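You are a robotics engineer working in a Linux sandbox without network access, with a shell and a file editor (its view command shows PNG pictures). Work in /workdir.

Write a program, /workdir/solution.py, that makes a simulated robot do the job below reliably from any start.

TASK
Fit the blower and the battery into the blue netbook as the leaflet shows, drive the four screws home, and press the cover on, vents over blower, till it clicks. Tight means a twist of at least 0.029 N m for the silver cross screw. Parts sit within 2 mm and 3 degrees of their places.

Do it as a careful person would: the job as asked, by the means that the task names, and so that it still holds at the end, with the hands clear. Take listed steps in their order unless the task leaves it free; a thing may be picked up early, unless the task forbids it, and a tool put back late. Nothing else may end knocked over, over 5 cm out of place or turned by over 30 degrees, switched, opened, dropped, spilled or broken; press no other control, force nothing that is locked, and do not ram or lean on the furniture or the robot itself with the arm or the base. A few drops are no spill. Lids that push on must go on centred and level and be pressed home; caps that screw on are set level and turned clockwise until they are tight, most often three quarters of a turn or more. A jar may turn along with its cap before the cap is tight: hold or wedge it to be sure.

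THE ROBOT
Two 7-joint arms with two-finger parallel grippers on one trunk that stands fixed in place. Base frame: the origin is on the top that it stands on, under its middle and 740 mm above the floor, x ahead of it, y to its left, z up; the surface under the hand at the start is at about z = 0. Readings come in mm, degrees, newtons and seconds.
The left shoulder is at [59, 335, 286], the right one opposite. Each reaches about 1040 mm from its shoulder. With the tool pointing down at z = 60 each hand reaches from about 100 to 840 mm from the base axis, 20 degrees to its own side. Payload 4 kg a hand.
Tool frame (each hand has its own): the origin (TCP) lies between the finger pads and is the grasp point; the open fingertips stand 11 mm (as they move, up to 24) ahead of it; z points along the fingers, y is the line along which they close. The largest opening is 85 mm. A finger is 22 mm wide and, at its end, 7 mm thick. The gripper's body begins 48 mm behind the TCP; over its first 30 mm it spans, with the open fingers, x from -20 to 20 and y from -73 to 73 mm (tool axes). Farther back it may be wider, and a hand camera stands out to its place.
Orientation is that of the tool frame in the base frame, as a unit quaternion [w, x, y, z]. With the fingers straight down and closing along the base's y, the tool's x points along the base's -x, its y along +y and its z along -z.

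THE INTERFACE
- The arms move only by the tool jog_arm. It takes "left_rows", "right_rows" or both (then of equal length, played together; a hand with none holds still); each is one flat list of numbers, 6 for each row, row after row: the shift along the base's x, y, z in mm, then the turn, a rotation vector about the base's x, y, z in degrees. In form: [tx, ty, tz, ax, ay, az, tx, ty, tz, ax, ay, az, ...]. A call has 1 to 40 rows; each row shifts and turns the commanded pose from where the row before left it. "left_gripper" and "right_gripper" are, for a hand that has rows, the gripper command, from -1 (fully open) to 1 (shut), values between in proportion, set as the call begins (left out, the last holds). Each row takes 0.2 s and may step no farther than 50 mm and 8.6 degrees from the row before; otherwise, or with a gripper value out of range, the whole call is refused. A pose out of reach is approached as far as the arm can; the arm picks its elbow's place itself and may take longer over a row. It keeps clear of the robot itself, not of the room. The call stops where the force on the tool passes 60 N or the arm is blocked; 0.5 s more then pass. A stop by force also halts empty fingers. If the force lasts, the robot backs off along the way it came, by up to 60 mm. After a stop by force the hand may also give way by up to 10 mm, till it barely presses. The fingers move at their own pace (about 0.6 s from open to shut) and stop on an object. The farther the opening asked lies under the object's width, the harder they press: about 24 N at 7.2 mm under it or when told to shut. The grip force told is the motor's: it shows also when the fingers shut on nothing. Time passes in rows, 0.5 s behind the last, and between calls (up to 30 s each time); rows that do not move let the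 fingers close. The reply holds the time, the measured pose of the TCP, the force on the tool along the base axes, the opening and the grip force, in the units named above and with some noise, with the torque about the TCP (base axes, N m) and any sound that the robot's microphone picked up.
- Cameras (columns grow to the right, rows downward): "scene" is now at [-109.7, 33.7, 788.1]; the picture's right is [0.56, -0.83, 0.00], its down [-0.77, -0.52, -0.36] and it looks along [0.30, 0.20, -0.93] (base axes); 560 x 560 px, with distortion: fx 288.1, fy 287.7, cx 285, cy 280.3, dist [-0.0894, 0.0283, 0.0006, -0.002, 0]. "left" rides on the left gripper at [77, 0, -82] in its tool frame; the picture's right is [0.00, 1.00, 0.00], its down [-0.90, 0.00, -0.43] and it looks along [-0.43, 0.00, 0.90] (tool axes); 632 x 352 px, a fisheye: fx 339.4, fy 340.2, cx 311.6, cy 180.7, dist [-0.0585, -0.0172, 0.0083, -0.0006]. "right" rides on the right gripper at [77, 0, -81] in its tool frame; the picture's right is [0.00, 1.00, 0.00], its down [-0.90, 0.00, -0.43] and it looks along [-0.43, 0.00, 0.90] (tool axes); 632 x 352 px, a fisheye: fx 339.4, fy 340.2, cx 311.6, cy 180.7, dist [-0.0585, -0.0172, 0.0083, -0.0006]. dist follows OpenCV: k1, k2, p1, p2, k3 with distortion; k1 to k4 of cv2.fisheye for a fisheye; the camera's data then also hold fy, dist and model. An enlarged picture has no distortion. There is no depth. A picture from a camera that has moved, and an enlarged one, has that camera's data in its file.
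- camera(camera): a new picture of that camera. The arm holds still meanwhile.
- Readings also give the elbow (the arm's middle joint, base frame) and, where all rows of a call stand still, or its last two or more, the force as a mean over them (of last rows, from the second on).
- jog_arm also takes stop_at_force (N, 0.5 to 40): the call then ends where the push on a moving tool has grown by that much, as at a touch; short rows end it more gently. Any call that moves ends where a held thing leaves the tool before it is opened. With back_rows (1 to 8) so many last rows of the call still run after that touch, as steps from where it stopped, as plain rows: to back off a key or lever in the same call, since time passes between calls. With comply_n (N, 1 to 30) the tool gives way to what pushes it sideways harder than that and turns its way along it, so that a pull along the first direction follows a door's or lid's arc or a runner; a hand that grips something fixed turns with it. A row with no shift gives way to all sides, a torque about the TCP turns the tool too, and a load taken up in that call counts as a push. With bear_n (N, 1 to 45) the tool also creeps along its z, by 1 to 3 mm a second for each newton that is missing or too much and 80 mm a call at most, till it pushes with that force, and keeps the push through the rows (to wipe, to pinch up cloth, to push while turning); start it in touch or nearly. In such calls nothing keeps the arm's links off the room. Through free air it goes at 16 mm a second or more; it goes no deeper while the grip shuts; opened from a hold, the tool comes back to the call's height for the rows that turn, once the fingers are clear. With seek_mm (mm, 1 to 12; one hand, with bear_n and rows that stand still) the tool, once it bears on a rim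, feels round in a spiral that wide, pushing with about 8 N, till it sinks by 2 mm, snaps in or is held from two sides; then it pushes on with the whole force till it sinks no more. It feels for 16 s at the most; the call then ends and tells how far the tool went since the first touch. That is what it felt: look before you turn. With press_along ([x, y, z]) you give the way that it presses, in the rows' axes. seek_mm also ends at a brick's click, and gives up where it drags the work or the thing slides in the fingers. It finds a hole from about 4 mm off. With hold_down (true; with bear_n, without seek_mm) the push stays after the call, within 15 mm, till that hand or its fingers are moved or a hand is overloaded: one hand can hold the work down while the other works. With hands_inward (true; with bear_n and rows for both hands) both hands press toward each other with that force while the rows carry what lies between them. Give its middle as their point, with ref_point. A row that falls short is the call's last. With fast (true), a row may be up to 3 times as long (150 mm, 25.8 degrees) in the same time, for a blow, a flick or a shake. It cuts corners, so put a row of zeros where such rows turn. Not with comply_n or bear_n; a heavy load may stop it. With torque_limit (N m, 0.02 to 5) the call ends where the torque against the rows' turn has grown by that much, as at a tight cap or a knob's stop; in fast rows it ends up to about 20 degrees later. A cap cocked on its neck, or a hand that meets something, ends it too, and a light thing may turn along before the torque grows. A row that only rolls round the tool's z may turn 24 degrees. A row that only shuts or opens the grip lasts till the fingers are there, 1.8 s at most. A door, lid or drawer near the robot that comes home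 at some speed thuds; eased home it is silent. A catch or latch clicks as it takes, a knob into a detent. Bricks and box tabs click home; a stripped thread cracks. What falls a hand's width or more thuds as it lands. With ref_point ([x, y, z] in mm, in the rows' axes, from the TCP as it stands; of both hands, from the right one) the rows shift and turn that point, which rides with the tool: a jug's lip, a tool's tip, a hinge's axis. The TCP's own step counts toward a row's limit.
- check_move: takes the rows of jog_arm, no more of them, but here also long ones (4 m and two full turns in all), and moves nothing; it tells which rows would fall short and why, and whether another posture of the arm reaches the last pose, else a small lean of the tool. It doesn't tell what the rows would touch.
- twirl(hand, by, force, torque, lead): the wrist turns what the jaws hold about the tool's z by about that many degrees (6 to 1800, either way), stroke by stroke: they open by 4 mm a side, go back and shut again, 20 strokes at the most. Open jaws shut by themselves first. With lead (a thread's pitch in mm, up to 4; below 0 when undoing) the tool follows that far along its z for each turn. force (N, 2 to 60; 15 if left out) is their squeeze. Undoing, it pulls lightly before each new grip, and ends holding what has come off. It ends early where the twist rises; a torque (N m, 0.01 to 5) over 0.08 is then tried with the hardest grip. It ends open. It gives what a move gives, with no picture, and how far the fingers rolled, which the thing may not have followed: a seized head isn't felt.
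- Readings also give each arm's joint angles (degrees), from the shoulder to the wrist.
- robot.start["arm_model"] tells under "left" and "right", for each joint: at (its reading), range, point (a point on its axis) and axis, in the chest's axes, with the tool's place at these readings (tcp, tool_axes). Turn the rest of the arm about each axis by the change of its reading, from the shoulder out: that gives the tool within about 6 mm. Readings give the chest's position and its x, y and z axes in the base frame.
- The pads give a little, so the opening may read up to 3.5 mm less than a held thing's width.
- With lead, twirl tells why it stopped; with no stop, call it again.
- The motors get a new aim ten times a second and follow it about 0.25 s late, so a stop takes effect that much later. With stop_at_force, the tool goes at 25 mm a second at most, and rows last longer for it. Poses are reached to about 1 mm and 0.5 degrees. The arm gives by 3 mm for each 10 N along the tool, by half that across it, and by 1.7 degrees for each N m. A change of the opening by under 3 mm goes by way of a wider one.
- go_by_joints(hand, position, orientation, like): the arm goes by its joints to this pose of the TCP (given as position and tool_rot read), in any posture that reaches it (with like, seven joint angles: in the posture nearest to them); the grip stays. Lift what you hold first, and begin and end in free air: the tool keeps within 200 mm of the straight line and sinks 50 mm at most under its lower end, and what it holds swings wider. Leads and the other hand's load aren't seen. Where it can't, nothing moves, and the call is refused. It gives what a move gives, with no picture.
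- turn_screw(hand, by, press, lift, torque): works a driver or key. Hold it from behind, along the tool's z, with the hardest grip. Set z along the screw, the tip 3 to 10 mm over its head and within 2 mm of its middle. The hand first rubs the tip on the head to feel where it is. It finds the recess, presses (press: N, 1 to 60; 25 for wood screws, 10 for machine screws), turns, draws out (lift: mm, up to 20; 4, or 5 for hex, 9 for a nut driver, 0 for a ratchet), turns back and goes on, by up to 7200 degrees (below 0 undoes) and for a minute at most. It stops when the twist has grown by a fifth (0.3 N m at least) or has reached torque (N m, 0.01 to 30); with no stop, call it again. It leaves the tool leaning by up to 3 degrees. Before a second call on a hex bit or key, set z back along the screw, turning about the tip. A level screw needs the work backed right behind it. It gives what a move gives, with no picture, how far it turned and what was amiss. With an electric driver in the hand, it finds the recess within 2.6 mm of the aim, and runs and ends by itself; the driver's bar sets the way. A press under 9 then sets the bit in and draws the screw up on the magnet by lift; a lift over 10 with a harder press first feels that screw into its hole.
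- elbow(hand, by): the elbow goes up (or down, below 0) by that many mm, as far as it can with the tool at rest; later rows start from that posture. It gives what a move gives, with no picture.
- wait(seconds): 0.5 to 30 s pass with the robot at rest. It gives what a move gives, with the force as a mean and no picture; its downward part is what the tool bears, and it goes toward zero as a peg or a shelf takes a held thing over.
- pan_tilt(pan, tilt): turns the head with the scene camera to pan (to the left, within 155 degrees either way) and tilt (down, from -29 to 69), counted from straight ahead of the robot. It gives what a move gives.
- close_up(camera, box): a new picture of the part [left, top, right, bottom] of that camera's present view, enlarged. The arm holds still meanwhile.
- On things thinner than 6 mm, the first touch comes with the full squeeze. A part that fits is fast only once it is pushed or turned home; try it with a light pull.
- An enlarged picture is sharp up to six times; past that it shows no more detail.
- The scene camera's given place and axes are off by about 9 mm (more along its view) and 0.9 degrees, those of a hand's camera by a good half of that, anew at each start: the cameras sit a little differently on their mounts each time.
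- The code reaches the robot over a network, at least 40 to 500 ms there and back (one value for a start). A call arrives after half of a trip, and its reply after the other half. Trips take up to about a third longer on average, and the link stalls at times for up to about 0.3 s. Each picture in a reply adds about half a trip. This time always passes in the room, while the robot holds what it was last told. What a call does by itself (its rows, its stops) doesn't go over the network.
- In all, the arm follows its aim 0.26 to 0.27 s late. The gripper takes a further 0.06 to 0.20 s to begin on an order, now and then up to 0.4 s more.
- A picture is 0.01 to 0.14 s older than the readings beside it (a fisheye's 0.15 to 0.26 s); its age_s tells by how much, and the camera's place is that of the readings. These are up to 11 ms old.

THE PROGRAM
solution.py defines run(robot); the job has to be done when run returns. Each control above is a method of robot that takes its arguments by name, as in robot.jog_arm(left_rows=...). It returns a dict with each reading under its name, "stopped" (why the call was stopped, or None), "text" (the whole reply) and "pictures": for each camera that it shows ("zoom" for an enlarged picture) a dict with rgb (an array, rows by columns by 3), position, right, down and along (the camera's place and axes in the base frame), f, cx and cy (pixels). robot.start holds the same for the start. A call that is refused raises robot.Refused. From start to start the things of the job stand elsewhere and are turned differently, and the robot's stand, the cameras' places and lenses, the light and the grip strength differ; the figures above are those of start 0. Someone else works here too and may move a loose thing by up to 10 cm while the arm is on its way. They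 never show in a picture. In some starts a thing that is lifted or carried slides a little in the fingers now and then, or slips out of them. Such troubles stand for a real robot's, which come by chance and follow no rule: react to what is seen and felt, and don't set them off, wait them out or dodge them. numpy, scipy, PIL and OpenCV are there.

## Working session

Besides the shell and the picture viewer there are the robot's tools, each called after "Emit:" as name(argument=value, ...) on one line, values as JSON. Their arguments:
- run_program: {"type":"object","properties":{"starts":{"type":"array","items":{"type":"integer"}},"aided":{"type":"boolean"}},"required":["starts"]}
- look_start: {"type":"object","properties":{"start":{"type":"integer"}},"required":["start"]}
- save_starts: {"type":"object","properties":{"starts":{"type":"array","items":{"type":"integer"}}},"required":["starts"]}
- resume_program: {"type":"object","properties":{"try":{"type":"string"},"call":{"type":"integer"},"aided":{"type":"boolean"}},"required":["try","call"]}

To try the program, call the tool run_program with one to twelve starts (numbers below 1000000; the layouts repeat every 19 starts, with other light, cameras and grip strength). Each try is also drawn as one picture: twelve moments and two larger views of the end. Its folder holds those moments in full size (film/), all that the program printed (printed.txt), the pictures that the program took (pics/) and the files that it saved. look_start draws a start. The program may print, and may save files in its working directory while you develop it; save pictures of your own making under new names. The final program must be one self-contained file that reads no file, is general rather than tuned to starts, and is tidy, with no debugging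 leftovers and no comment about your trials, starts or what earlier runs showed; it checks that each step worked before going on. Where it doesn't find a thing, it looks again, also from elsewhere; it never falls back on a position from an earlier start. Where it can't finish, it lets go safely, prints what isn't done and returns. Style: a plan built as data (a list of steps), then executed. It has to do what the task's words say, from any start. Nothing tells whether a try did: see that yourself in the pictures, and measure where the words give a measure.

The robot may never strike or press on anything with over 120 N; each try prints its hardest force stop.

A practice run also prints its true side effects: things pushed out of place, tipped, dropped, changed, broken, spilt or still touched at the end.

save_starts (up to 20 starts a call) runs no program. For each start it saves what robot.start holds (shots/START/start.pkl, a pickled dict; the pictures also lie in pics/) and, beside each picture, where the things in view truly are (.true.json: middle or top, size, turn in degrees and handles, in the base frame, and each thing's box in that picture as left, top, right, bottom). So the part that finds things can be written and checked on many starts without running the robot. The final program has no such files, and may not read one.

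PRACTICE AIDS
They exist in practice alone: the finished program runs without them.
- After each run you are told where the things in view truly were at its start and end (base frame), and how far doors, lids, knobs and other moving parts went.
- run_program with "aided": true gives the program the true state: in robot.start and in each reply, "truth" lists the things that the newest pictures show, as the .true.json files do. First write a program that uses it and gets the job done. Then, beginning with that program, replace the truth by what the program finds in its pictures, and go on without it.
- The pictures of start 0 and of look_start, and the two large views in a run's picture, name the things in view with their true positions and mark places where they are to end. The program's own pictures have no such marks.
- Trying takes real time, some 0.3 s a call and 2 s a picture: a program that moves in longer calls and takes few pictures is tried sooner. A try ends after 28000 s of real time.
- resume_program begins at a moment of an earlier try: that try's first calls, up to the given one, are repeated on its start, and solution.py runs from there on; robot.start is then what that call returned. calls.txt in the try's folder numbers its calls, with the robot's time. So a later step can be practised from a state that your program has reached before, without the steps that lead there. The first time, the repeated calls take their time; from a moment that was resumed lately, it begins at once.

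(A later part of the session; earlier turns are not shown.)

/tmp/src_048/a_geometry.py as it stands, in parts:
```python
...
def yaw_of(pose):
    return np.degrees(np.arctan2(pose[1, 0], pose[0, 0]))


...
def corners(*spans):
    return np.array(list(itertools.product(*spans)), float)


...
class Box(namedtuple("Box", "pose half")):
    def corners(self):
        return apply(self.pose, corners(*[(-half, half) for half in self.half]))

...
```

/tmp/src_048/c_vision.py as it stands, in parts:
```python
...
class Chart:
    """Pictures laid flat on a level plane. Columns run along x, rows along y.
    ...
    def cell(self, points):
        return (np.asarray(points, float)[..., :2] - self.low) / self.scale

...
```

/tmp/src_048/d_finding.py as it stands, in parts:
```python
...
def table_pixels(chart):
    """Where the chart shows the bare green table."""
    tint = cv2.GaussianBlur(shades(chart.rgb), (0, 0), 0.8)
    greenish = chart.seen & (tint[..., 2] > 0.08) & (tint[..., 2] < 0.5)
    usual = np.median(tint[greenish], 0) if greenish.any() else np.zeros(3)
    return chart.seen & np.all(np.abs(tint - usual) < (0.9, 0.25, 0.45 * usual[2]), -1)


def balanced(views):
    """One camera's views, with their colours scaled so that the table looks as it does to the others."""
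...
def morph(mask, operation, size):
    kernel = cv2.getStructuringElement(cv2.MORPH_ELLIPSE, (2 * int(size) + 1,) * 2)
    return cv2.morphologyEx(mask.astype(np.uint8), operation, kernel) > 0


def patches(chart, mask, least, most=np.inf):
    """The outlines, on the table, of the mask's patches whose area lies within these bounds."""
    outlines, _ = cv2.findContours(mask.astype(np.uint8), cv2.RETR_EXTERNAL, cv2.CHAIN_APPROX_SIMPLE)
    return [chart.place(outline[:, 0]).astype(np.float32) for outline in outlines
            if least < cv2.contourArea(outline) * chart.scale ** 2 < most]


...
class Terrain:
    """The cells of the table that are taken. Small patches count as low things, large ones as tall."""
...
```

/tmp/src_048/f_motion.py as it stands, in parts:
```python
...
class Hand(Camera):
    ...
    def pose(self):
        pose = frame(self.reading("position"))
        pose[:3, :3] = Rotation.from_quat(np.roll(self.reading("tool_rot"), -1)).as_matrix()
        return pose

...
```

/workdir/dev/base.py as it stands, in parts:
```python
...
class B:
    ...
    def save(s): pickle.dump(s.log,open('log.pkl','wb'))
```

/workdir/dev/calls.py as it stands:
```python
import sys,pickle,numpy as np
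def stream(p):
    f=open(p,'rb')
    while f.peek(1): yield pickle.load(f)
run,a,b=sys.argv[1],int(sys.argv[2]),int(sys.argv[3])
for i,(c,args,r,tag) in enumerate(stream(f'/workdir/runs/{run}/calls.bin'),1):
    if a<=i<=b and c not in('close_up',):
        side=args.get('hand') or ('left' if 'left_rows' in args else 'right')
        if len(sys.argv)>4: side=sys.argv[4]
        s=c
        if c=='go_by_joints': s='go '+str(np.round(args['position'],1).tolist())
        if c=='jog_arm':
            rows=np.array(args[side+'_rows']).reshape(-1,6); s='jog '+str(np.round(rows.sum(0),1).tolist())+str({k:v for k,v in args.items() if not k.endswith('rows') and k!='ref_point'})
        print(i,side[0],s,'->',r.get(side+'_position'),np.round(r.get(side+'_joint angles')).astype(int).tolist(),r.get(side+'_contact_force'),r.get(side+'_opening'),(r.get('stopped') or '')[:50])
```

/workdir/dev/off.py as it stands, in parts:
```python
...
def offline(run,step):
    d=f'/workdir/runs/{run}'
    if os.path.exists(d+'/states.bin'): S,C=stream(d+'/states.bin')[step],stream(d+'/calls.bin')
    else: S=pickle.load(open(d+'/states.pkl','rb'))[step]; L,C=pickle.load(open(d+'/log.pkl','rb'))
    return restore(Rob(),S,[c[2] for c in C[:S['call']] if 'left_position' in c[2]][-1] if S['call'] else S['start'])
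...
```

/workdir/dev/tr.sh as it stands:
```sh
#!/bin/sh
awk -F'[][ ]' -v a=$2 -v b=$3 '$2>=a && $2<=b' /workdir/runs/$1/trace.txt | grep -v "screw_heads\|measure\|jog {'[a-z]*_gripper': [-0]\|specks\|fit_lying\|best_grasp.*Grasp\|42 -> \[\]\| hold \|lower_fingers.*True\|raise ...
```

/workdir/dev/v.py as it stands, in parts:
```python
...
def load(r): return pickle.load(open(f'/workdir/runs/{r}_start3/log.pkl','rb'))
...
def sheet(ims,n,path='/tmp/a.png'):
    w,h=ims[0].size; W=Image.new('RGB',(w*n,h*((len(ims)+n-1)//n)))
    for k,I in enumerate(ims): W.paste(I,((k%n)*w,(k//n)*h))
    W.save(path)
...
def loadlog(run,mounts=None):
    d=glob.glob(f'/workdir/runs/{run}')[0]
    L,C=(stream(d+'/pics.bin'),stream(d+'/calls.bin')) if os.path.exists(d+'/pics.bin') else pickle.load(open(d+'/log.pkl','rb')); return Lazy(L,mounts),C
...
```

```bash
cd /workdir; ls runs | tail -16; for s in 130 131 132 133 134 135 136 137 138 139; do echo "== $s"; grep -c STEP runs/048_start$s/trace.txt; grep -E "TROUBLE|CRASH" runs/048_start$s/trace.txt | cut -c1-190 | head -40; tail -1 runs/048_start$s/printed.txt | cut -c1-200; done
```

```text
046_start128
046_start129
047_start122
048_start130
048_start131
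048_start132
048_start133
048_start134
048_start135
048_start136
048_start137
048_start138
048_start139
049_start131
050_start131
051_start139
== 130
35
[251 p55 t424] TROUBLE Trouble("the screw 5 doesn't rest as it seemed to") at pick < set_screw
[651 p112 t1191] TROUBLE Trouble('the held thing slipped out of the fingers') at command < _cmded < hop < nudge < lift < lift_off < take < pick < take_driver < drive_screw
[652 p112 t1192] TROUBLE Trouble('the right arm was stopped: stopped (right hand): the held thing left the tool; the commanded pose is now the measured one') at hop < travel < face < face < 
[653 p112 t1194] TROUBLE Trouble('the right arm was stopped: stopped (right hand): the force on the tool passed its limit at 83 N (the readings are from after the stop); the commanded pose i
[793 p182 t1394] TROUBLE Trouble('the screwdriver is not in sight') at locate < sight < pick < retrieve_driver
[932 p252 t1598] TROUBLE Trouble('the screwdriver is not in sight') at locate < sight < pick < retrieve_driver
[1031 p300 t1744] TROUBLE Trouble('the screwdriver is not in sight') at locate < sight < pick < retrieve_driver
[1055 p308 t1778] TROUBLE Trouble('the screwdriver is not in sight') at locate < sight < pick < retrieve_driver
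[1079 p316 t1813] TROUBLE Trouble('the screwdriver is not in sight') at locate < sight < pick < retrieve_driver
[1103 p324 t1847] TROUBLE Trouble('the screwdriver is not in sight') at locate < sight < pick < retrieve_driver
[1127 p332 t1882] TROUBLE Trouble('the screwdriver is not in sight') at locate < sight < pick < retrieve_driver
[1151 p340 t1916] TROUBLE Trouble('the screwdriver is not in sight') at locate < sight < pick < retrieve_driver
Stopped (pick up the fallen screwdriver: the screwdriver is not in sight). Not done: pick up the fallen screwdriver; drive the screw in hole 3 home; drive the screw in hole 4 home; put the screwdriver
== 131
53
[145 p40 t286] TROUBLE Trouble('the held thing slipped out of the fingers') at command < _cmded < hop < travel < approach < carry < set_screw
[230 p60 t438] TROUBLE Trouble('the held thing slipped out of the fingers') at command < _cmded < hop < travel < approach < carry < bring < fit_part
[308 p71 t558] TROUBLE Trouble("the screw doesn't stand in its hole") at check_hole < set_screw
[549 p139 t914] TROUBLE Trouble('a screw is not where it was') at locate_screw < sight < pick < set_screw
[649 p163 t1056] TROUBLE Trouble('the screw 10 could not be gripped') at pick < move_aside < make_way < stand_stray
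[746 p187 t1204] TROUBLE Trouble('a screw is not where it was') at locate_screw < sight < pick < move_aside < pick < stand_stray
[962 p243 t1582] TROUBLE Trouble('the screw 12 could not be gripped') at pick < move_aside < make_way < stand_stray
[1033 p254 t1739] TROUBLE Trouble('the screw 13 could not be gripped') at pick < move_aside < make_way < stand_stray
[1076 p261 t1818] TROUBLE Trouble('a screw is not where it was') at locate_screw < stand_stray
[1158 p285 t1965] TROUBLE Trouble('the netbook is not in sight') at locate < bring < fit_part
[1285 p304 t2153] TROUBLE Trouble('the screw 15 could not be gripped') at pick < move_aside < pick < bring < fit_part
[1304 p306 t2187] TROUBLE Trouble('the held thing slipped out of the fingers') at command < _cmded < hop < travel < approach < carry < bring < fit_part
[1392 p340 t2347] TROUBLE Trouble('the netbook is not in sight') at locate < bring < fit_part
[1474 p351 t2490] TROUBLE Trouble('the battery could not be gripped') at pick < bring < fit_part
[1548 p362 t2623] TROUBLE Trouble('the held thing slipped out of the fingers') at command < _cmded < look < view_of < locate < bring < fit_part
[1549 p362 t2624] TROUBLE Trouble('the right arm was stopped: stopped (right hand): the held thing left the tool; the commanded pose is now the measured one') at hop < travel < face < face <
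Stopped (fit the battery: the right arm was stopped: stopped (right hand): the held thing left the tool; the commanded pose is now the measured one). Not done: fit the battery; stand a screw in hole 1
== 132
20
[238 p53 t419] TROUBLE Trouble("the right arm can't get to [-10.  70.  64.]") at glide < hop < nudge < lift < lift_off < take < pick < set_screw
[788 p134 t1465] TROUBLE Trouble('the screwdriver has slid in the fingers') at drive_screw
All steps are done.
== 133
56
[73 p28 t133] TROUBLE Trouble('the held thing slipped out of the fingers') at command < _cmded < hop < travel < approach < carry < bring < fit_part
[176 p76 t335] TROUBLE Trouble('the held thing slipped out of the fingers') at command < _cmded < hop < travel < approach < carry < bring < fit_part
[266 p80 t459] TROUBLE Trouble("the blower doesn't go into its bay") at fit_part
[328 p84 t548] TROUBLE Trouble('the held thing slipped out of the fingers') at command < _cmded < jog < _jogged < touch < feel < ease_in < fit_part
[404 p97 t675] TROUBLE Trouble('a screw is not where it was') at locate_screw < sight < pick < set_screw
[522 p115 t857] TROUBLE Trouble('a screw is not where it was') at locate_screw < sight < pick < set_screw
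[533 p118 t871] TROUBLE Trouble('a screw is not where it was') at locate_screw < sight < pick < set_screw
[547 p121 t900] TROUBLE Trouble('a screw is not where it was') at locate_screw < sight < pick < set_screw
[566 p127 t926] TROUBLE Trouble("the screw 8 doesn't rest as it seemed to") at pick < set_screw
[811 p163 t1403] TROUBLE Trouble('the screwdriver has slid in the fingers') at drive_screw
[897 p177 t1534] TROUBLE Trouble('the screwdriver has slid in the fingers') at drive_screw
[1007 p196 t1733] TROUBLE Trouble('the screwdriver has slid in the fingers') at drive_screw
[1061 p205 t1819] TROUBLE Trouble('the screwdriver has slid in the fingers') at drive_screw
[1116 p214 t1907] TROUBLE Trouble('the screwdriver has slid in the fingers') at drive_screw
[1299 p244 t2231] TROUBLE Trouble('the screwdriver has slid in the fingers') at drive_screw
[1454 p267 t2507] TROUBLE Trouble('the screwdriver has slid in the fingers') at drive_screw
[1494 p273 t2568] TROUBLE Trouble('the held thing slipped out of the fingers') at command < _cmded < hop < travel < approach < drive_screw
[1762 p313 t3111] TROUBLE Trouble('the cover could not be gripped') at pick < move_aside < take_cover_off < press_cover
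All steps are done.
== 134
22
[424 p91 t822] TROUBLE Trouble('the screwdriver has slid in the fingers') at drive_screw
[546 p112 t1061] TROUBLE Trouble('the screwdriver has slid in the fingers') at drive_screw
All steps are done.
== 135
45
[306 p64 t486] TROUBLE Trouble('the screwdriver has slid in the fingers') at drive_screw
[350 p73 t561] TROUBLE Trouble('the screwdriver has slid in the fingers') at drive_screw
[408 p84 t653] TROUBLE Trouble('the screwdriver has slid in the fingers') at drive_screw
[466 p95 t745] TROUBLE Trouble("the screwdriver doesn't show in the fingers") at gauge_driver < drive_screw
[480 p98 t771] TROUBLE Trouble('the screwdriver is not in its foot') at check_foot < stow_driver < put_away < recover
[551 p110 t909] TROUBLE Trouble('the screwdriver has slid in the fingers') at drive_screw
[590 p118 t969] TROUBLE Trouble("the right arm can't get to [168. 371. 150.]") at glide < hop < hop < nudge < settle < hold_at < gauge_driver < drive_screw
[638 p127 t1048] TROUBLE Trouble('the screwdriver has slid in the fingers') at drive_screw
[695 p138 t1140] TROUBLE Trouble("the screwdriver doesn't show in the fingers") at gauge_driver < drive_screw
[697 p138 t1145] TROUBLE Trouble('the held thing slipped out of the fingers') at command < _cmded < hop < travel < face < face < view_of < locate < stow_driver < put_away < recover
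[707 p141 t1159] TROUBLE OutOfReach('the screwdriver is out of reach') at move_aside < pick < retrieve_driver
[712 p142 t1167] TROUBLE OutOfReach('the screwdriver is out of reach') at move_aside < pick < retrieve_driver
[717 p143 t1173] TROUBLE OutOfReach('the screwdriver is out of reach') at move_aside < pick < retrieve_driver
[722 p144 t1179] TROUBLE OutOfReach('the screwdriver is out of reach') at move_aside < pick < retrieve_driver
[727 p145 t1186] TROUBLE OutOfReach('the screwdriver is out of reach') at move_aside < pick < retrieve_driver
[732 p146 t1192] TROUBLE OutOfReach('the screwdriver is out of reach') at move_aside < pick < retrieve_driver
[737 p147 t1199] TROUBLE OutOfReach('the screwdriver is out of reach') at move_aside < pick < retrieve_driver
[742 p148 t1205] TROUBLE OutOfReach('the screwdriver is out of reach') at move_aside < pick < retrieve_driver
[747 p149 t1212] TROUBLE OutOfReach('the screwdriver is out of reach') at move_aside < pick < retrieve_driver
Stopped (pick up the fallen screwdriver: the screwdriver is out of reach). Not done: pick up the fallen screwdriver; drive the screw in hole 1 home; drive the screw in hole 2 home; drive the screw in 
== 136
18
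[317 p59 t522] TROUBLE Trouble("the screw doesn't find its hole") at set_screw
All steps are done.
== 137
18
[810 p139 t1620] TROUBLE Trouble('the screwdriver has slid in the fingers') at drive_screw
All steps are done.
== 138
54
[360 p104 t579] TROUBLE Trouble('a screw is not where it was') at locate_screw < stand_stray
[386 p112 t611] TROUBLE Trouble('a screw is not where it was') at locate_screw < sight < pick < stand_stray
[397 p115 t624] TROUBLE Trouble('a screw is not where it was') at locate_screw < stand_stray
[408 p118 t636] TROUBLE Trouble('a screw is not where it was') at locate_screw < stand_stray
[419 p121 t649] TROUBLE Trouble('a screw is not where it was') at locate_screw < stand_stray
[430 p124 t661] TROUBLE Trouble('a screw is not where it was') at locate_screw < stand_stray
[465 p137 t704] TROUBLE Trouble('a screw is not where it was') at locate_screw < stand_stray
[545 p157 t822] TROUBLE Trouble('a screw is not where it was') at locate_screw < sight < pick < stand_stray
[651 p179 t990] TROUBLE Trouble('the screw 13 could not be gripped') at pick < move_aside < pick < stand_stray
[704 p196 t1058] TROUBLE Trouble('a screw is not where it was') at locate_screw < stand_stray
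[954 p268 t1450] TROUBLE Trouble('the screwdriver has slid in the fingers') at drive_screw
[1206 p308 t1956] TROUBLE Trouble('the screwdriver has slid in the fingers') at drive_screw
[1348 p331 t2207] TROUBLE Trouble('the screwdriver has slid in the fingers') at drive_screw
[1460 p349 t2444] TROUBLE Trouble('the screwdriver has slid in the fingers') at drive_screw
All steps are done.
== 139
103
[193 p47 t406] TROUBLE Trouble('the held thing slipped out of the fingers') at command < _cmded < hop < hop < travel < approach < carry < set_screw
[353 p66 t728] TROUBLE Trouble('the held thing slipped out of the fingers') at command < _cmded < hop < nudge < settle < hold_at < feel < set_screw
[378 p70 t768] TROUBLE OutOfReach('the screw 6 is out of reach') at move_aside < pick < stand_stray
[459 p81 t902] TROUBLE Trouble('the screw 7 could not be gripped') at pick < move_aside < make_way < stand_stray
[508 p97 t984] TROUBLE Trouble('a screw is not where it was') at locate_screw < sight < pick < stand_stray
[539 p107 t1033] TROUBLE Trouble('a screw is not where it was') at locate_screw < stand_stray
[616 p131 t1166] TROUBLE OutOfReach('the screw 6 is out of reach') at move_aside < pick < stand_stray
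[687 p142 t1327] TROUBLE Trouble('the screw 10 could not be gripped') at pick < move_aside < make_way < stand_stray
[732 p149 t1422] TROUBLE Trouble('a screw is not where it was') at locate_screw < stand_stray
[817 p170 t1569] TROUBLE OutOfReach('the screw 11 is out of reach') at pick < move_aside < pick < stand_stray
[885 p182 t1670] TROUBLE Trouble('the screw 12 could not be gripped') at pick < move_aside < pick < bring < fit_part
[950 p193 t1762] TROUBLE Trouble('the screw 13 could not be gripped') at pick < stand_stray
[1006 p202 t1876] TROUBLE Trouble('the held thing slipped out of the fingers') at command < _cmded < hop < travel < approach < carry < set_screw
[1196 p256 t2192] TROUBLE Trouble('the right arm was stopped: stopped (right hand): the force on the tool passed its limit at 60 N (the readings are from after the stop); the commanded pose 
[1254 p276 t2290] TROUBLE Trouble('a screw is not where it was') at locate_screw < stand_stray
[1305 p289 t2381] TROUBLE Trouble('a screw is not where it was') at locate_screw < sight < pick < move_aside < pick < stand_stray
[1409 p308 t2540] TROUBLE Trouble('the screw 16 could not be gripped') at pick < stand_stray
[1596 p350 t2900] TROUBLE Trouble('the screw 21 could not be gripped') at pick < move_aside < make_way < stand_stray
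[1640 p357 t2982] TROUBLE Trouble('a screw is not where it was') at locate_screw < stand_stray
[1685 p373 t3044] TROUBLE Trouble('a screw is not where it was') at locate_screw < stand_stray
[1708 p379 t3090] TROUBLE Trouble('the held thing slipped out of the fingers') at command < _cmded < hop < travel < approach < carry < bring < fit_part
[1753 p388 t3173] TROUBLE Trouble('the held thing slipped out of the fingers') at command < _cmded < hop < travel < face < face < view_of < locate < bring < fit_part
[1837 p401 t3320] TROUBLE Trouble('the screw 22 could not be gripped') at pick < move_aside < pick < bring < fit_part
[1956 p445 t3504] TROUBLE Trouble('the right arm was stopped: stopped (right hand): the arm was blocked; the commanded pose is now the measured one') at hop < travel < face < face < scan < f
[1957 p445 t3506] TROUBLE Trouble('the right arm was stopped: stopped (right hand): the arm was blocked (forearm on something outside); the commanded pose is now the measured one') at hop < 
[1991 p453 t3575] TROUBLE Trouble("the screw 28 doesn't rest as it seemed to") at pick < stand_stray
[1999 p455 t3585] TROUBLE Trouble("the screw 28 doesn't rest as it seemed to") at pick < stand_stray
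[2029 p460 t3629] TROUBLE Trouble("the screw 28 doesn't rest as it seemed to") at pick < stand_stray
[2136 p474 t3821] TROUBLE OutOfReach('the screw 27 is out of reach') at pick < move_aside < pick < stand_stray
[2317 p499 t4143] TROUBLE Trouble('a screw is not where it was') at locate_screw < sight < pick < set_screw
[2349 p508 t4200] TROUBLE Trouble('a screw is not where it was') at locate_screw < sight < pick < stand_stray
Stopped (stand stray screws on the table: a screw is not where it was). Not done: stand stray screws on the table; stand a screw in hole 4; drive the screw in hole 1 home; drive the screw in hole 2 ho
```

```bash
cd /workdir; dev/tr.sh 048_start130 640 660 260; cd dev; python3 calls.py 048_start130 645 655 | cut -c1-420
```

```text
[640 p111 t1176]   search FOOT [p110] -> Fit([353, 35.6, 0, 1.7, 0] 0.77 1.00)
[647 p112 t1186]   jog {'right_gripper': 1.0} [353.1, 35.5, 112.2, -0.1, 179.8] open 22.4 [0.7, 0.6, -1.1] [0.01, 0, 0] 
[650 p112 t1190]   jog {'right_gripper': 1.0} [352.9, 35.5, 112, 11.1, 179.7] open 21.2 [0.2, -0.1, -0.5] [-0.02, 0.01, -0.02] 
[651 p112 t1191] TROUBLE Trouble('the held thing slipped out of the fingers') at command < _cmded < hop < nudge < lift < lift_off < take < pick < take_driver < drive_screw
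[651 p112 t1191] STEP 15 pick up the fallen screwdriver | [('ST', 145, -313.8, 0.0)] {0: 23.2, 1: 22.4, 2: 27, 3: 27.0}
[652 p112 t1192] STEP 17 pick up the fallen screwdriver | [('ST', 145, -313.8, 0.0)] {0: 23.2, 1: 22.4, 2: 27, 3: 27.0}
[655 p112 t1196] STEP 19 pick up the fallen screwdriver | [('ST', 145, -313.8, 0.0)] {0: 23.2, 1: 22.4, 2: 27, 3: 27.0}
[658 p113 t1200]   fallen_driver -> None
645 r jog [0.0, 0.0, -53.0, 0.0, 0.0, 0.0]{'stop_at_force': 4} -> [353.4, 35.4, 118.2] [52, 34, 1, 98, -1, 48, -50] [0.0, 0.3, 0.3] 34.9 
646 r go [352.9, 35.5, 112.0] -> [353.2, 35.6, 112.2] [52, 34, 1, 98, -1, 47, -50] [-0.1, -1.1, -0.3] 34.9 
647 r jog [0.0, 0.0, 0.0, 0.0, 0.0, 0.0]{'right_gripper': 1.0} -> [353.1, 35.5, 112.2] [52, 34, 1, 98, -1, 47, -50] [0.7, 0.6, -1.1] 22.4 
648 r jog [0.0, 0.0, 0.0, 0.0, 0.0, 0.0]{'right_gripper': 0.17370892018779338} -> [353.1, 35.4, 112.0] [52, 34, 1, 98, -1, 47, -50] [-0.5, -0.5, 0.5] 35.1 
649 r go [353.1, 35.4, 112.0] -> [352.9, 35.6, 112.0] [51, 34, 0, 98, -1, 47, -40] [-0.1, 0.0, -0.4] 35.1 
650 r jog [0.0, 0.0, 0.0, 0.0, 0.0, 0.0]{'right_gripper': 1.0} -> [352.9, 35.5, 112.0] [51, 34, 0, 98, 0, 47, -39] [0.2, -0.1, -0.5] 21.2 
651 r go [352.9, 35.5, 170.0] -> [353.7, 36.1, 170.7] [51, 29, 0, 94, 0, 57, -40] [0.9, 0.1, 0.3] 0.0 
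652 r go [295.0, 20.6, 87.2] -> [353.4, 35.8, 170.0] [51, 29, 0, 94, 0, 57, -40] [-0.2, -0.5, -0.1] 0.0 stopped (right hand): the held thing left the tool
653 r go [295.0, 20.6, 87.2] -> [340.1, 36.9, 159.0] [56, 26, 0, 103, 8, 45, -49] [1.3, 0.3, 0.5] 0.0 stopped (right hand): the force on the tool passed
654 r jog [0.0, 0.0, 0.0, 0.0, 0.0, 0.0]{'right_gripper': 0.7887323943661972} -> [340.2, 36.3, 157.8] [56, 26, 0, 103, 8, 45, -49] [-0.1, 0.8, -0.2] 10.0 
655 r go [340.2, 36.3, 192.8] -> [340.1, 36.5, 193.1] [56, 23, 0, 100, 7, 51, -49] [-0.2, 0.0, -0.5] 10.0 
```

```bash
cd /workdir; dev/tr.sh 048_start139 1185 1200 260; cd dev; python3 calls.py 048_start139 1190 1198 | cut -c1-420; cd ..;  dev/tr.sh 048_start139 1945 1962 260; cd dev; python3 calls.py 048_start139 1952 1960 | cut -c1-420
```

```text
[1196 p256 t2192] STEP 48 look for a missing screw | [] {0: 27.0}
1194 r go [335.7, -499.6, 347.4] -> [335.9, -499.5, 347.8] [-44, 11, 1, 90, -14, 93, -44] [-0.8, -0.3, -0.4] 15.9 
1195 r go [540.2, -283.7, 359.7] -> [541.0, -283.2, 360.2] [-7, 25, -1, 67, -18, 92, -69] [0.1, -0.3, -0.1] 15.9 
1196 r go [509.9, 98.7, 359.1] -> [548.3, -249.6, 362.0] [-3, 24, 1, 70, -21, 87, -72] [-0.5, 0.1, -0.2] 15.9 stopped (right hand): the force on the tool passed
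1197 r go [376.8, 260.6, 332.3] -> [376.9, 261.0, 332.2] [43, 44, -11, 47, -25, 79, -146] [-0.1, 0.7, 0.3] 15.9 
1198 r go [366.1, 417.1, 217.4] -> [366.7, 417.1, 217.1] [59, 62, 0, 29, -24, 68, -129] [-0.1, 0.5, -1.3] 15.9 
[1956 p445 t3504]    !! go_by_joints the right forearm leant on something, up to 28 N
[1956 p445 t3504] STEP 77 look for a missing screw | [('ST', 146.3, -439.2, 0.0)] {}
[1957 p445 t3506]    !! go_by_joints the right forearm leant on something, up to 63 N
[1957 p445 t3506] STEP 79 look for a missing screw | [('ST', 146.3, -439.2, 0.0)] {}
[1958 p445 t3509]    !! go_by_joints the right forearm leant on something, up to 7 N
1955 r go [336.1, -456.6, 302.4] -> [336.2, -456.8, 302.1] [-39, 9, 1, 101, -15, 83, -46] [-0.1, -0.7, -0.1] 61.0 
1956 r go [537.6, -170.4, 346.9] -> [533.5, -197.0, 344.1] [-4, 28, -11, 67, -17, 90, -95] [0.7, 1.2, -0.9] 61.0 stopped (right hand): the arm was blocked; the com
1957 r go [562.7, 115.5, 320.6] -> [533.9, -197.1, 344.1] [-4, 28, -10, 67, -17, 90, -95] [-0.3, -0.3, 0.4] 61.0 stopped (right hand): the arm was blocked (forearm
1958 r go [464.8, -28.2, 266.4] -> [464.2, -28.4, 266.0] [29, 27, -6, 80, -3, 71, -81] [-0.8, 0.6, 0.0] 61.0 
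1959 r go [324.0, 113.5, 221.5] -> [323.3, 113.8, 220.7] [61, 25, -4, 93, 12, 52, -68] [0.3, -0.7, 1.3] 61.0 
1960 r go [98.2, 191.0, 195.8] -> [98.2, 190.9, 194.9] [93, 23, -1, 106, 26, 33, -53] [0.0, 0.3, -0.1] 61.0 
```

```bash
cd /workdir; ls runs/048_start139 runs/048_start139/film | head -40; cat dev/off.py; sed -n '/^class Terrain/,$p' src/d_finding.py
```

```text
runs/048_start139:
calls.bin
calls.txt
film
film.png
pics
pics.bin
printed.txt
solution.py
states.bin
trace.txt

runs/048_start139/film:
00_0s.png
01_79s.png
02_221s.png
03_348s.png
04_685s.png
05_1044s.png
06_1431s.png
07_1958s.png
08_2672s.png
09_3126s.png
10_3649s.png
11_4238s.png
from v import *
import types,re
_h=open('/workdir/dev/hooks.py').read()
import pickle as _pk
_Fitter=Fitter
exec(_h[_h.index('SHAPES={'):_h.index('def snapshot')]); exec(_h[_h.index('def _unbox'):_h.index('STATES={}')])
class Rob:
    Refused=RuntimeError
def offline(run,step):
    d=f'/workdir/runs/{run}'
    if os.path.exists(d+'/states.bin'): S,C=stream(d+'/states.bin')[step],stream(d+'/calls.bin')
    else: S=pickle.load(open(d+'/states.pkl','rb'))[step]; L,C=pickle.load(open(d+'/log.pkl','rb'))
    return restore(Rob(),S,[c[2] for c in C[:S['call']] if 'left_position' in c[2]][-1] if S['call'] else S['start'])
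def why(f,hand,pose,opening,touching):
    q,sp=hand.linkage.solve(pose,0); room=dict(f.room); out={}
    for k,v in room.items():
        f.room.clear(); f.room[k]=v; out[k]=round(float(hand.clearance(q,opening,touching=touching,alone=True)[0]))
    f.room.clear(); base=hand.clearance(q,opening,alone=True)[0]; f.room.update(room)
    return q[0].round(),sp.round(),round(base),{k:v for k,v in out.items() if v<min(8,base-1)}
class Terrain:
    """The cells of the table that are taken. Small patches count as low things, large ones as tall."""

    LOW, HIGH, SCALE = (-120, -1100), (900, 1200), 2

    def __init__(self, chart, taken):
        self.chart, self.tall = chart, morph(morph(taken, cv2.MORPH_OPEN, 27), cv2.MORPH_DILATE, 14)
        self.mark(taken)

    def mark(self, taken):
        self.taken = taken
        self.layers = [(self.SCALE * cv2.distanceTransform(np.uint8(~mask), cv2.DIST_L2, 5).clip(0, 999), height)
                       for mask, height in ((taken, 22), (morph(taken & self.tall, cv2.MORPH_DILATE, 6), 80))]

    def add(self, outline):
        self.mark(self.taken | self.chart.filled(outline))

    def carve(self, view):
        """Free the cells in which a picture shows the bare table."""
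        bare = table_pixels(Chart([view], self.LOW, self.HIGH, 0, self.SCALE))
        self.mark(morph(self.taken & ~bare, cv2.MORPH_OPEN, 2))

    def distance(self, points):
        return np.min([np.hypot(self.chart.at(gaps, points), np.maximum(np.asarray(points)[..., 2] - height, 0))
                       for gaps, height in self.layers], 0)


def surroundings(views, known):
    """The walls, the leaflets and whatever else stands on the table besides the `known` boxes."""
    chart = Chart(views, Terrain.LOW, Terrain.HIGH, 0, Terrain.SCALE)
    table = table_pixels(chart)
    top = np.vstack([patch for patch in patches(chart, morph(table, cv2.MORPH_OPEN, 6), 20000) if patch[:, 0].min() < 400])
    far, right, left = top[top[:, 1] > -200, 0].max(), top[:, 1].min(), top[:, 1].max()
    walls = [box(flat(), (far, 3000), (-3000, 3000), (0, 3000)), box(flat(), (-3000, 3000), (left, 3000), (0, 3000))]
    (_, r0), (c1, r1) = chart.cell([(0, right + 30), (far - 30, left - 30)]).astype(int)
    busy = np.zeros_like(table)
    busy[r0:r1, :c1] = (morph(chart.seen, cv2.MORPH_ERODE, 10) & ~table)[r0:r1, :c1]
    busy &= ~morph(chart.shadow(known), cv2.MORPH_DILATE, 4)
    tint = shades(chart.rgb) - np.median(shades(chart.rgb[table]), 0)
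    paper = busy & (tint[..., 0] > 0) & (np.abs(tint[..., 1]) < 0.35)
    leaflets = []
    for outline in patches(chart, morph(morph(paper, cv2.MORPH_CLOSE, 2), cv2.MORPH_OPEN, 1), 20000):
        hull = cv2.convexHull(outline)[:, 0]
        if hull[:, 0].min() > 200:
            leaflets.append(leaflet_box(chart, table, hull))
            busy &= ~morph(chart.filled(hull), cv2.MORPH_DILATE, 5)
    return {"walls": walls, "leaflets": leaflets, "clutter": [Terrain(chart, morph(busy, cv2.MORPH_OPEN, 2))]}
```

```bash
cd /workdir/dev; cat > t2.py <<'E'
from off import *
f=offline('048_start139',48)
for k in ('walls','leaflets'):
    for b in f.room[k]: print(k,b.corners().min(0).round(),b.corners().max(0).round(), b.pose[:3,3].round(), b.half.round(), round(yaw_of(b.pose)))
from PIL import Image
a=Image.open('/workdir/runs/048_start139/film/07_1958s.png'); print(a.size); a.save('/tmp/a.png')
E
python3 t2.py; grep -n "def leaflet_box" -A22 ../src/d_finding.py; head -30 ../runs/048_start139/printed.txt | cut -c1-200; ls ../shots | head -30
```

```text
walls [  670. -3000.     0.] [3000. 3000. 3000.] [1835.    0. 1500.] [1165. 3000. 1500.] 0
walls [-3000.   852.     0.] [3000. 3000. 3000.] [   0. 1926. 1500.] [3000. 1074. 1500.] 0
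leaflets [ 382.   49. -160.] [705. 479. 269.] [543. 264.  55.] [100. 212. 192.] -1
leaflets [ 303. -612. -160.] [ 618. -192.  269.] [ 461. -402.   55.] [100. 210. 192.] 0
(640, 400)
193:def leaflet_box(chart, table, hull):
194-    """The leaning board whose foot is the hull's longest side that faces the robot."""
195-    left, right = max(zip(hull, np.roll(hull, -1, 0)), key=lambda side: (side[0] - side[1])[1] - 2.5 * np.ptp(side, 0)[0])
196-    along = unit(left - right)
197-    on_line = hull[np.abs((hull - right) @ (along[1], -along[0])) < 9] @ along - right @ along
198-    ends = np.array([on_line.min(), on_line.max()])
199-    free = chart.at(table, right + np.outer(ends + (-14, 14), along))
200-    ends += max(0, 420 - np.ptp(ends)) * np.where(free, 0, (-1, 1))
201-    foot = flat(*right, 0, np.degrees(np.arctan2(-along[0], along[1])))
202-    return box(foot @ frame(turn=(0, 19, 0)), (0, 200), ends, (-100, 285))
203-
204-
205-class Terrain:
206-    """The cells of the table that are taken. Small patches count as low things, large ones as tall."""
207-
208-    LOW, HIGH, SCALE = (-120, -1100), (900, 1200), 2
209-
210-    def __init__(self, chart, taken):
211-        self.chart, self.tall = chart, morph(morph(taken, cv2.MORPH_OPEN, 27), cv2.MORPH_DILATE, 14)
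212-        self.mark(taken)
213-
214-    def mark(self, taken):
215-        self.taken = taken
Stopped (stand stray screws on the table: a screw is not where it was). Not done: stand stray screws on the table; stand a screw in hole 4; drive the screw in hole 1 home; drive the screw in hole 2 ho
0
1
10
11
12
13
14
15
16
17
18
2
3
4
5
6
7
8
9
```

View /tmp/a.png

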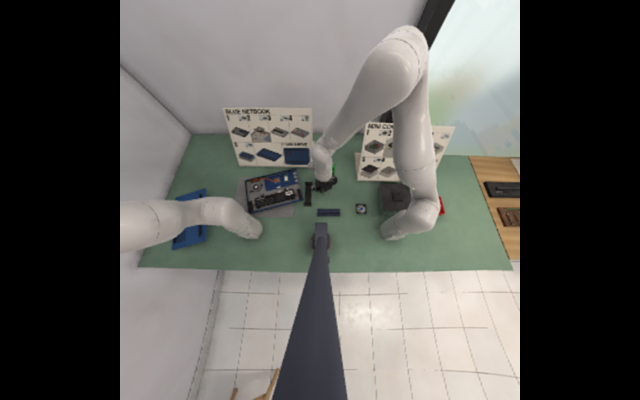

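```bash
cd /workdir; python3 - <<'E'
import json,glob
for f in glob.glob('shots/6/pics/*scene*.true.json')+glob.glob('shots/6/*scene*.true.json'):
    for t in json.load(open(f)): print(t)
E
```

```text
time_s
things
```

```bash
cd /workdir/dev; cat pv.py; python3 pv.py 048_start139 520 3 0 1 2 ; python3 - <<'E'
import json
d=json.load(open('/workdir/shots/6/pics/000_scene.true.json'))
for t in d['things']: print(t)
E
```

```text
from v import *
# pv.py run size ncols idx...
V,C=loadlog(sys.argv[1]); size=int(sys.argv[2])
ims=[]
for i in sys.argv[4:]:
    v=V[int(i)]; I=overlay(v,None,None,size,text=f'{i} {v.tag}'); ims.append(I)
sheet(ims,int(sys.argv[3]))
{'name': 'netbook blower', 'centre': [243.0, -72.0, 4.0], 'size': [72.0, 56.0, 8.0], 'yaw': -146.0, 'tilt': 0, 'foot_top_z': [0.0, 8.0], 'box': [404, 313, 426, 341]}
{'name': 'flat netbook battery', 'centre': [250.0, 78.0, 17.0], 'size': [228.0, 66.0, 10.0], 'yaw': 0.0, 'tilt': 0, 'foot_top_z': [12.0, 22.0], 'box': [342, 258, 403, 324]}
{'name': 'silver cross screw', 'centre': [72.0, 105.0, 6.0], 'size': [7.0, 7.0, 12.0], 'yaw': -47.0, 'tilt': 0, 'foot_top_z': [0.0, 12.0]}
{'name': 'silver cross screw', 'centre': [64.0, -89.0, 6.0], 'size': [7.0, 7.0, 12.0], 'yaw': 179.0, 'tilt': 0, 'foot_top_z': [0.0, 12.0]}
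{'name': 'silver cross screw', 'centre': [89.0, -116.0, 6.0], 'size': [7.0, 7.0, 12.0], 'yaw': -48.0, 'tilt': 0, 'foot_top_z': [0.0, 12.0]}
{'name': 'silver cross screw', 'centre': [65.0, 218.0, 6.0], 'size': [7.0, 7.0, 12.0], 'yaw': 98.0, 'tilt': 0, 'foot_top_z': [0.0, 12.0]}
{'name': 'blue netbook cover', 'centre': [105.0, 659.0, 22.0], 'size': [280.0, 190.0, 14.0], 'yaw': 15.0, 'tilt': 9, 'foot_top_z': [-4.0, 48.0], 'box': [138, 160, 235, 247]}
{'name': 'green cross screwdriver', 'centre': [336.0, -53.0, 70.0], 'size': [21.0, 21.0, 128.0], 'yaw': -87.0, 'tilt': 1, 'foot_top_z': [6.0, 134.0], 'box': [431, 274, 455, 295]}
{'name': 'screwdriver foot', 'centre': [335.0, -53.0, 20.0], 'size': [60.0, 60.0, 39.0], 'yaw': -87.0, 'tilt': 0, 'foot_top_z': [0.0, 39.0], 'box': [416, 287, 438, 309]}
{'name': 'battery rest', 'centre': [250.0, 71.0, 6.0], 'size': [132.0, 40.0, 12.0], 'yaw': 0.0, 'tilt': 0, 'foot_top_z': [0.0, 12.0]}
{'name': 'leaflet', 'centre': [512.0, 262.0, 133.0], 'size': [420.0, 193.0, 265.0], 'yaw': -91.0, 'tilt': 0, 'foot_top_z': [0.0, 265.0], 'box': [300, 74, 473, 255]}
{'name': 'screw rail', 'centre': [150.0, -35.0, 9.0], 'size': [116.0, 40.0, 18.0], 'yaw': -90.0, 'tilt': 0, 'foot_top_z': [0.0, 18.0], 'box': [359, 324, 406, 366]}
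{'name': 'blue netbook', 'centre': [235.0, 300.0, 13.0], 'size': [280.0, 190.0, 22.0], 'yaw': -90.0, 'tilt': 0, 'foot_top_z': [2.0, 24.0], 'box': [264, 194, 364, 298]}
{'name': 'cover rest', 'centre': [125.0, 582.0, 10.0], 'size': [152.0, 110.0, 20.0], 'yaw': 116.0, 'tilt': 0, 'foot_top_z': [0.0, 20.0], 'box': [199, 220, 205, 228]}
{'name': 'new case fan', 'centre': [170.0, -200.0, 5.0], 'size': [50.0, 50.0, 10.0], 'yaw': -90.0, 'tilt': 0, 'foot_top_z': [0.0, 10.0], 'box': [426, 368, 456, 398]}
```

View /tmp/a.png

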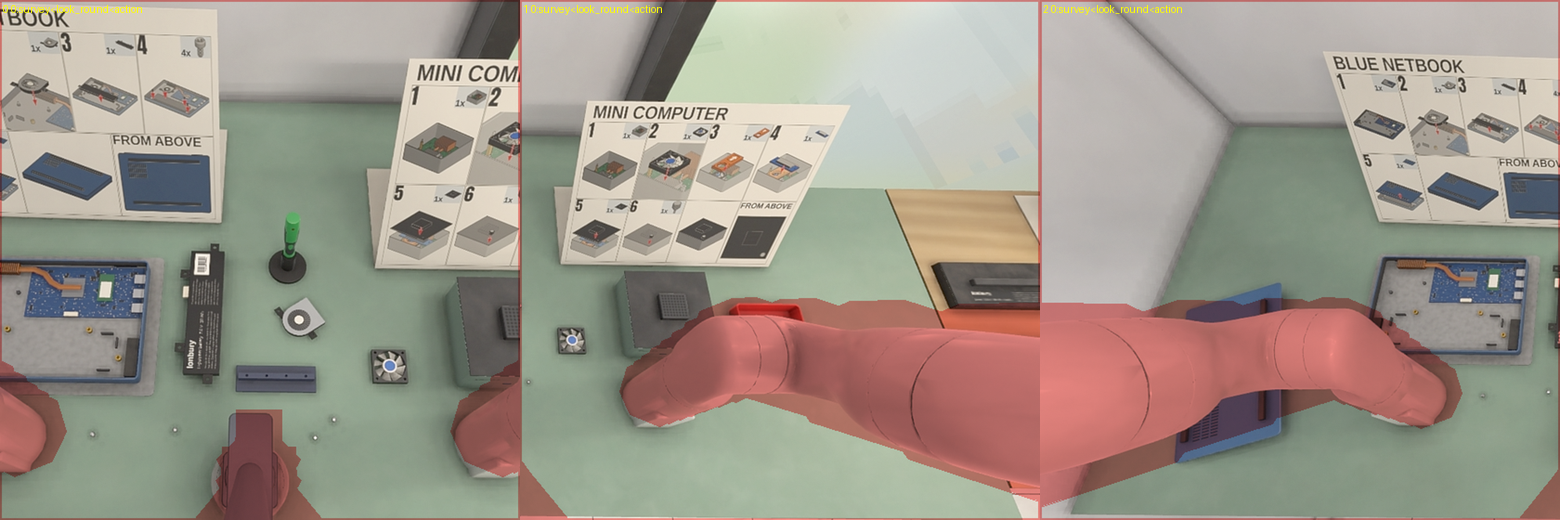

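```bash
cd /workdir/dev; cat v.py | head -60; cat > t2.py <<'E'
from v import *
V,C=loadlog('048_start139')
ch=Chart(V[:3],(-120,-1100),(900,1200),0,2)
from PIL import Image
im=np.ascontiguousarray(ch.rgb.astype(np.uint8))
for x in range(0,900,100):
    for y in range(-1000,1200,200):
        c=ch.cell([(x,y)])[0].astype(int); cv2.circle(im,tuple(int(a) for a in c),2,(255,0,0),-1); cv2.putText(im,f'{x},{y}',(int(c[0])+3,int(c[1])),0,0.3,(255,255,0))
Image.fromarray(im).transpose(Image.ROTATE_90).save('/tmp/a.png'); print(im.shape)
E
python3 t2.py
```

```text
import sys,pickle,glob,numpy as np,cv2,time
from PIL import Image,ImageDraw
for f in sorted(glob.glob('/workdir/src/[a-y]_*.py')): exec(compile(open(f).read(),f,'exec'))
np.set_printoptions(precision=2,suppress=True,linewidth=170)
def qpose(p,q):
    T=np.eye(4); T[:3,:3]=Rotation.from_quat([q[1],q[2],q[3],q[0]]).as_matrix(); T[:3,3]=p; return T
MOUNT={'left':np.zeros(6),'right':np.zeros(6),'scene':np.zeros(6)}
def oldview(p):
    if p['cam']=='scene':
        c=np.eye(4); c[:3,3]=p['position']; return View(p,c,MOUNT['scene'])
    T=qpose(p['tcp'],p['quat']); v=View(p,T@flat(77.2,0,-81.4),MOUNT[p['cam']]); v.tool=T; return v
def load(r): return pickle.load(open(f'/workdir/runs/{r}_start3/log.pkl','rb'))
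def overlay(view,model,pose,size=None,reach=0.8,text=''):
    im=(255*(view.rgb/255)**0.7); im[view.clear==0]*=(1,0.6,0.6); k=2
    I=Image.fromarray(im.astype(np.uint8)).resize((im.shape[1]*k,)*2,Image.BICUBIC); d=ImageDraw.Draw(I)
    if model is not None:
      m=match_edges(model,pose,view,reach)
      for u,f,o in zip(view.pixels(apply(pose,m.points)),m.found,m.offsets):
        x,y=(u+0.5)*k; d.ellipse([x-2,y-2,x+2,y+2],fill=(0,255,0) if f and abs(o)<1 else (255,0,0))
    if size: I=I.resize((size,size),Image.LANCZOS)
    ImageDraw.Draw(I).text((3,3),text,fill=(255,255,0))
    return I
def sheet(ims,n,path='/tmp/a.png'):
    w,h=ims[0].size; W=Image.new('RGB',(w*n,h*((len(ims)+n-1)//n)))
    for k,I in enumerate(ims): W.paste(I,((k%n)*w,(k//n)*h))
    W.save(path)
def show(T): return np.r_[T[:3,3],yaw_of(T),tilt_of(T)]
class Lazy:
    def __init__(s,L,mounts): s.L,s.mounts=L,mounts
    def __len__(s): return len(s.L)
    def __getitem__(s,i):
        if isinstance(i,slice): return [s[k] for k in range(len(s.L))[i]]
        d=s.L[i]; v=View.__new__(View); v.__dict__.update(d); v.index=i
        v.rgb=cv2.imdecode(np.frombuffer(d['rgb'],np.uint8),1).astype(np.float32); v.clear=cv2.imdecode(np.frombuffer(d['clear'],np.uint8),0)
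        if s.mounts is not None: v.mount=s.mounts[d['cam']]
        return v
import os
def stream(path):
    f=open(path,'rb'); out=[]
    try:
        while f.peek(1): out.append(pickle.load(f))
    except Exception: pass
    return out
def loadlog(run,mounts=None):
    d=glob.glob(f'/workdir/runs/{run}')[0]
    L,C=(stream(d+'/pics.bin'),stream(d+'/calls.bin')) if os.path.exists(d+'/pics.bin') else pickle.load(open(d+'/log.pkl','rb')); return Lazy(L,mounts),C
def truth_of(V,name):
    T=[]
    for v in V:
        for t in v.truth or []:
            if t['name']==name and not any(np.linalg.norm(np.subtract(t['centre'],u['centre']))<3 for u in T): T.append(t)
    return T
(1150, 510, 3)
```

View /tmp/a.png

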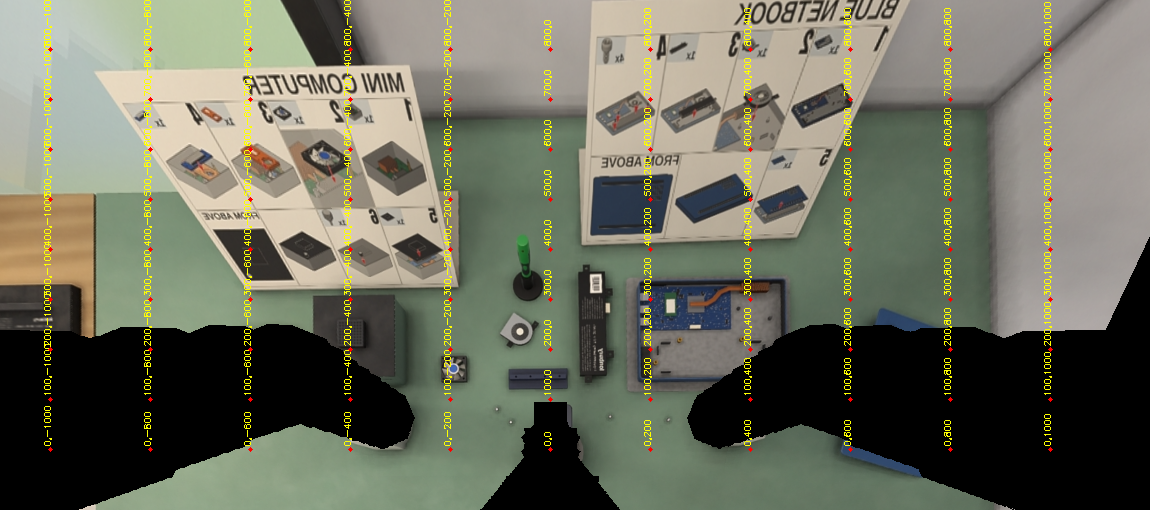

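```bash
cd /workdir/dev; cat > t2.py <<'E'
from v import *
from PIL import Image
ims=[]
for s in (130,131,132,133,134,135,136,137,138):
    V,C=loadlog(f'048_start{s}')
    ch=Chart(V[:3],(300,-1100),(1100,1200),0,4)
    im=np.ascontiguousarray(ch.rgb.astype(np.uint8))
    for x in range(400,1100,100):
        for y in range(-1000,1200,200):
            c=ch.cell([(x,y)])[0].astype(int); cv2.circle(im,tuple(int(a) for a in c),1,(255,0,0),-1)
    I=Image.fromarray(im).transpose(Image.TRANSVERSE); ImageDraw.Draw(I).text((3,3),f'{s} {V[0].carrier[:3,3].round()}',fill=(255,0,0)); ims.append(I)
sheet(ims,3)
E
python3 t2.py
```

```text
(no output)
```

View /tmp/a.png

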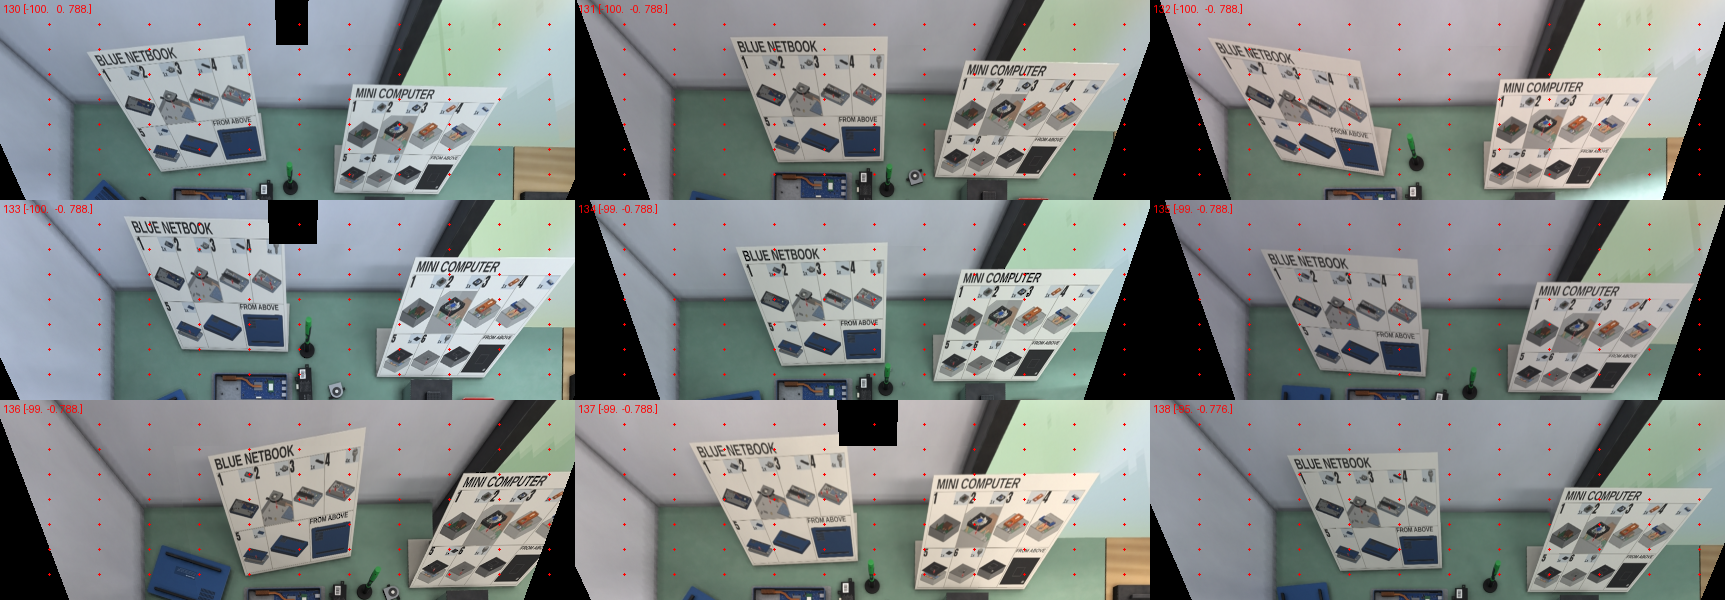

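```bash
cd /workdir/dev; cat > t2.py <<'E'
from v import *
for s in (130,131,132,133,134,135,136,137,138,139):
    V,C=loadlog(f'048_start{s}')
    views=balanced(V[:15])
    chart = Chart(views, Terrain.LOW, Terrain.HIGH, 0, Terrain.SCALE)
    table = table_pixels(chart)
    top = np.vstack([patch for patch in patches(chart, morph(table, cv2.MORPH_OPEN, 6), 20000) if patch[:, 0].min() < 400])
    far, right, left = top[top[:, 1] > -200, 0].max(), top[:, 1].min(), top[:, 1].max()
    near=top[top[:,1]<right+150,0].max()
    near2=np.clip(near,far-165,far)
    print(s,far,right,left,'near',near,far-near,'corner',top[top[:,0]>far-100,1].min(), 'left-corner',left-top[top[:,0]>far-100,1].min(), [v.cam for v in V[:17]].count('scene'))
E
python3 t2.py
```

```text
130 680.0 -1100.0 904.0 near 606.0 74.0 corner -1036.0 left-corner 1940.0 15
131 738.0 -978.0 806.0 near 618.0 120.0 corner -322.0 left-corner 1128.0 15
132 674.0 -950.0 886.0 near 606.0 68.0 corner -950.0 left-corner 1836.0 15
133 734.0 -1100.0 740.0 near 698.0 36.0 corner -1100.0 left-corner 1840.0 15
134 696.0 -938.0 780.0 near 618.0 78.0 corner -938.0 left-corner 1718.0 15
135 670.0 -932.0 806.0 near 618.0 52.0 corner -932.0 left-corner 1738.0 15
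136 672.0 -758.0 620.0 near 2.0 670.0 corner -534.0 left-corner 1154.0 15
137 680.0 -1100.0 868.0 near 624.0 56.0 corner -1100.0 left-corner 1968.0 15
138 652.0 -1100.0 694.0 near 588.0 64.0 corner -1100.0 left-corner 1794.0 15
139 678.0 -1060.0 886.0 near 580.0 98.0 corner -922.0 left-corner 1808.0 15
```

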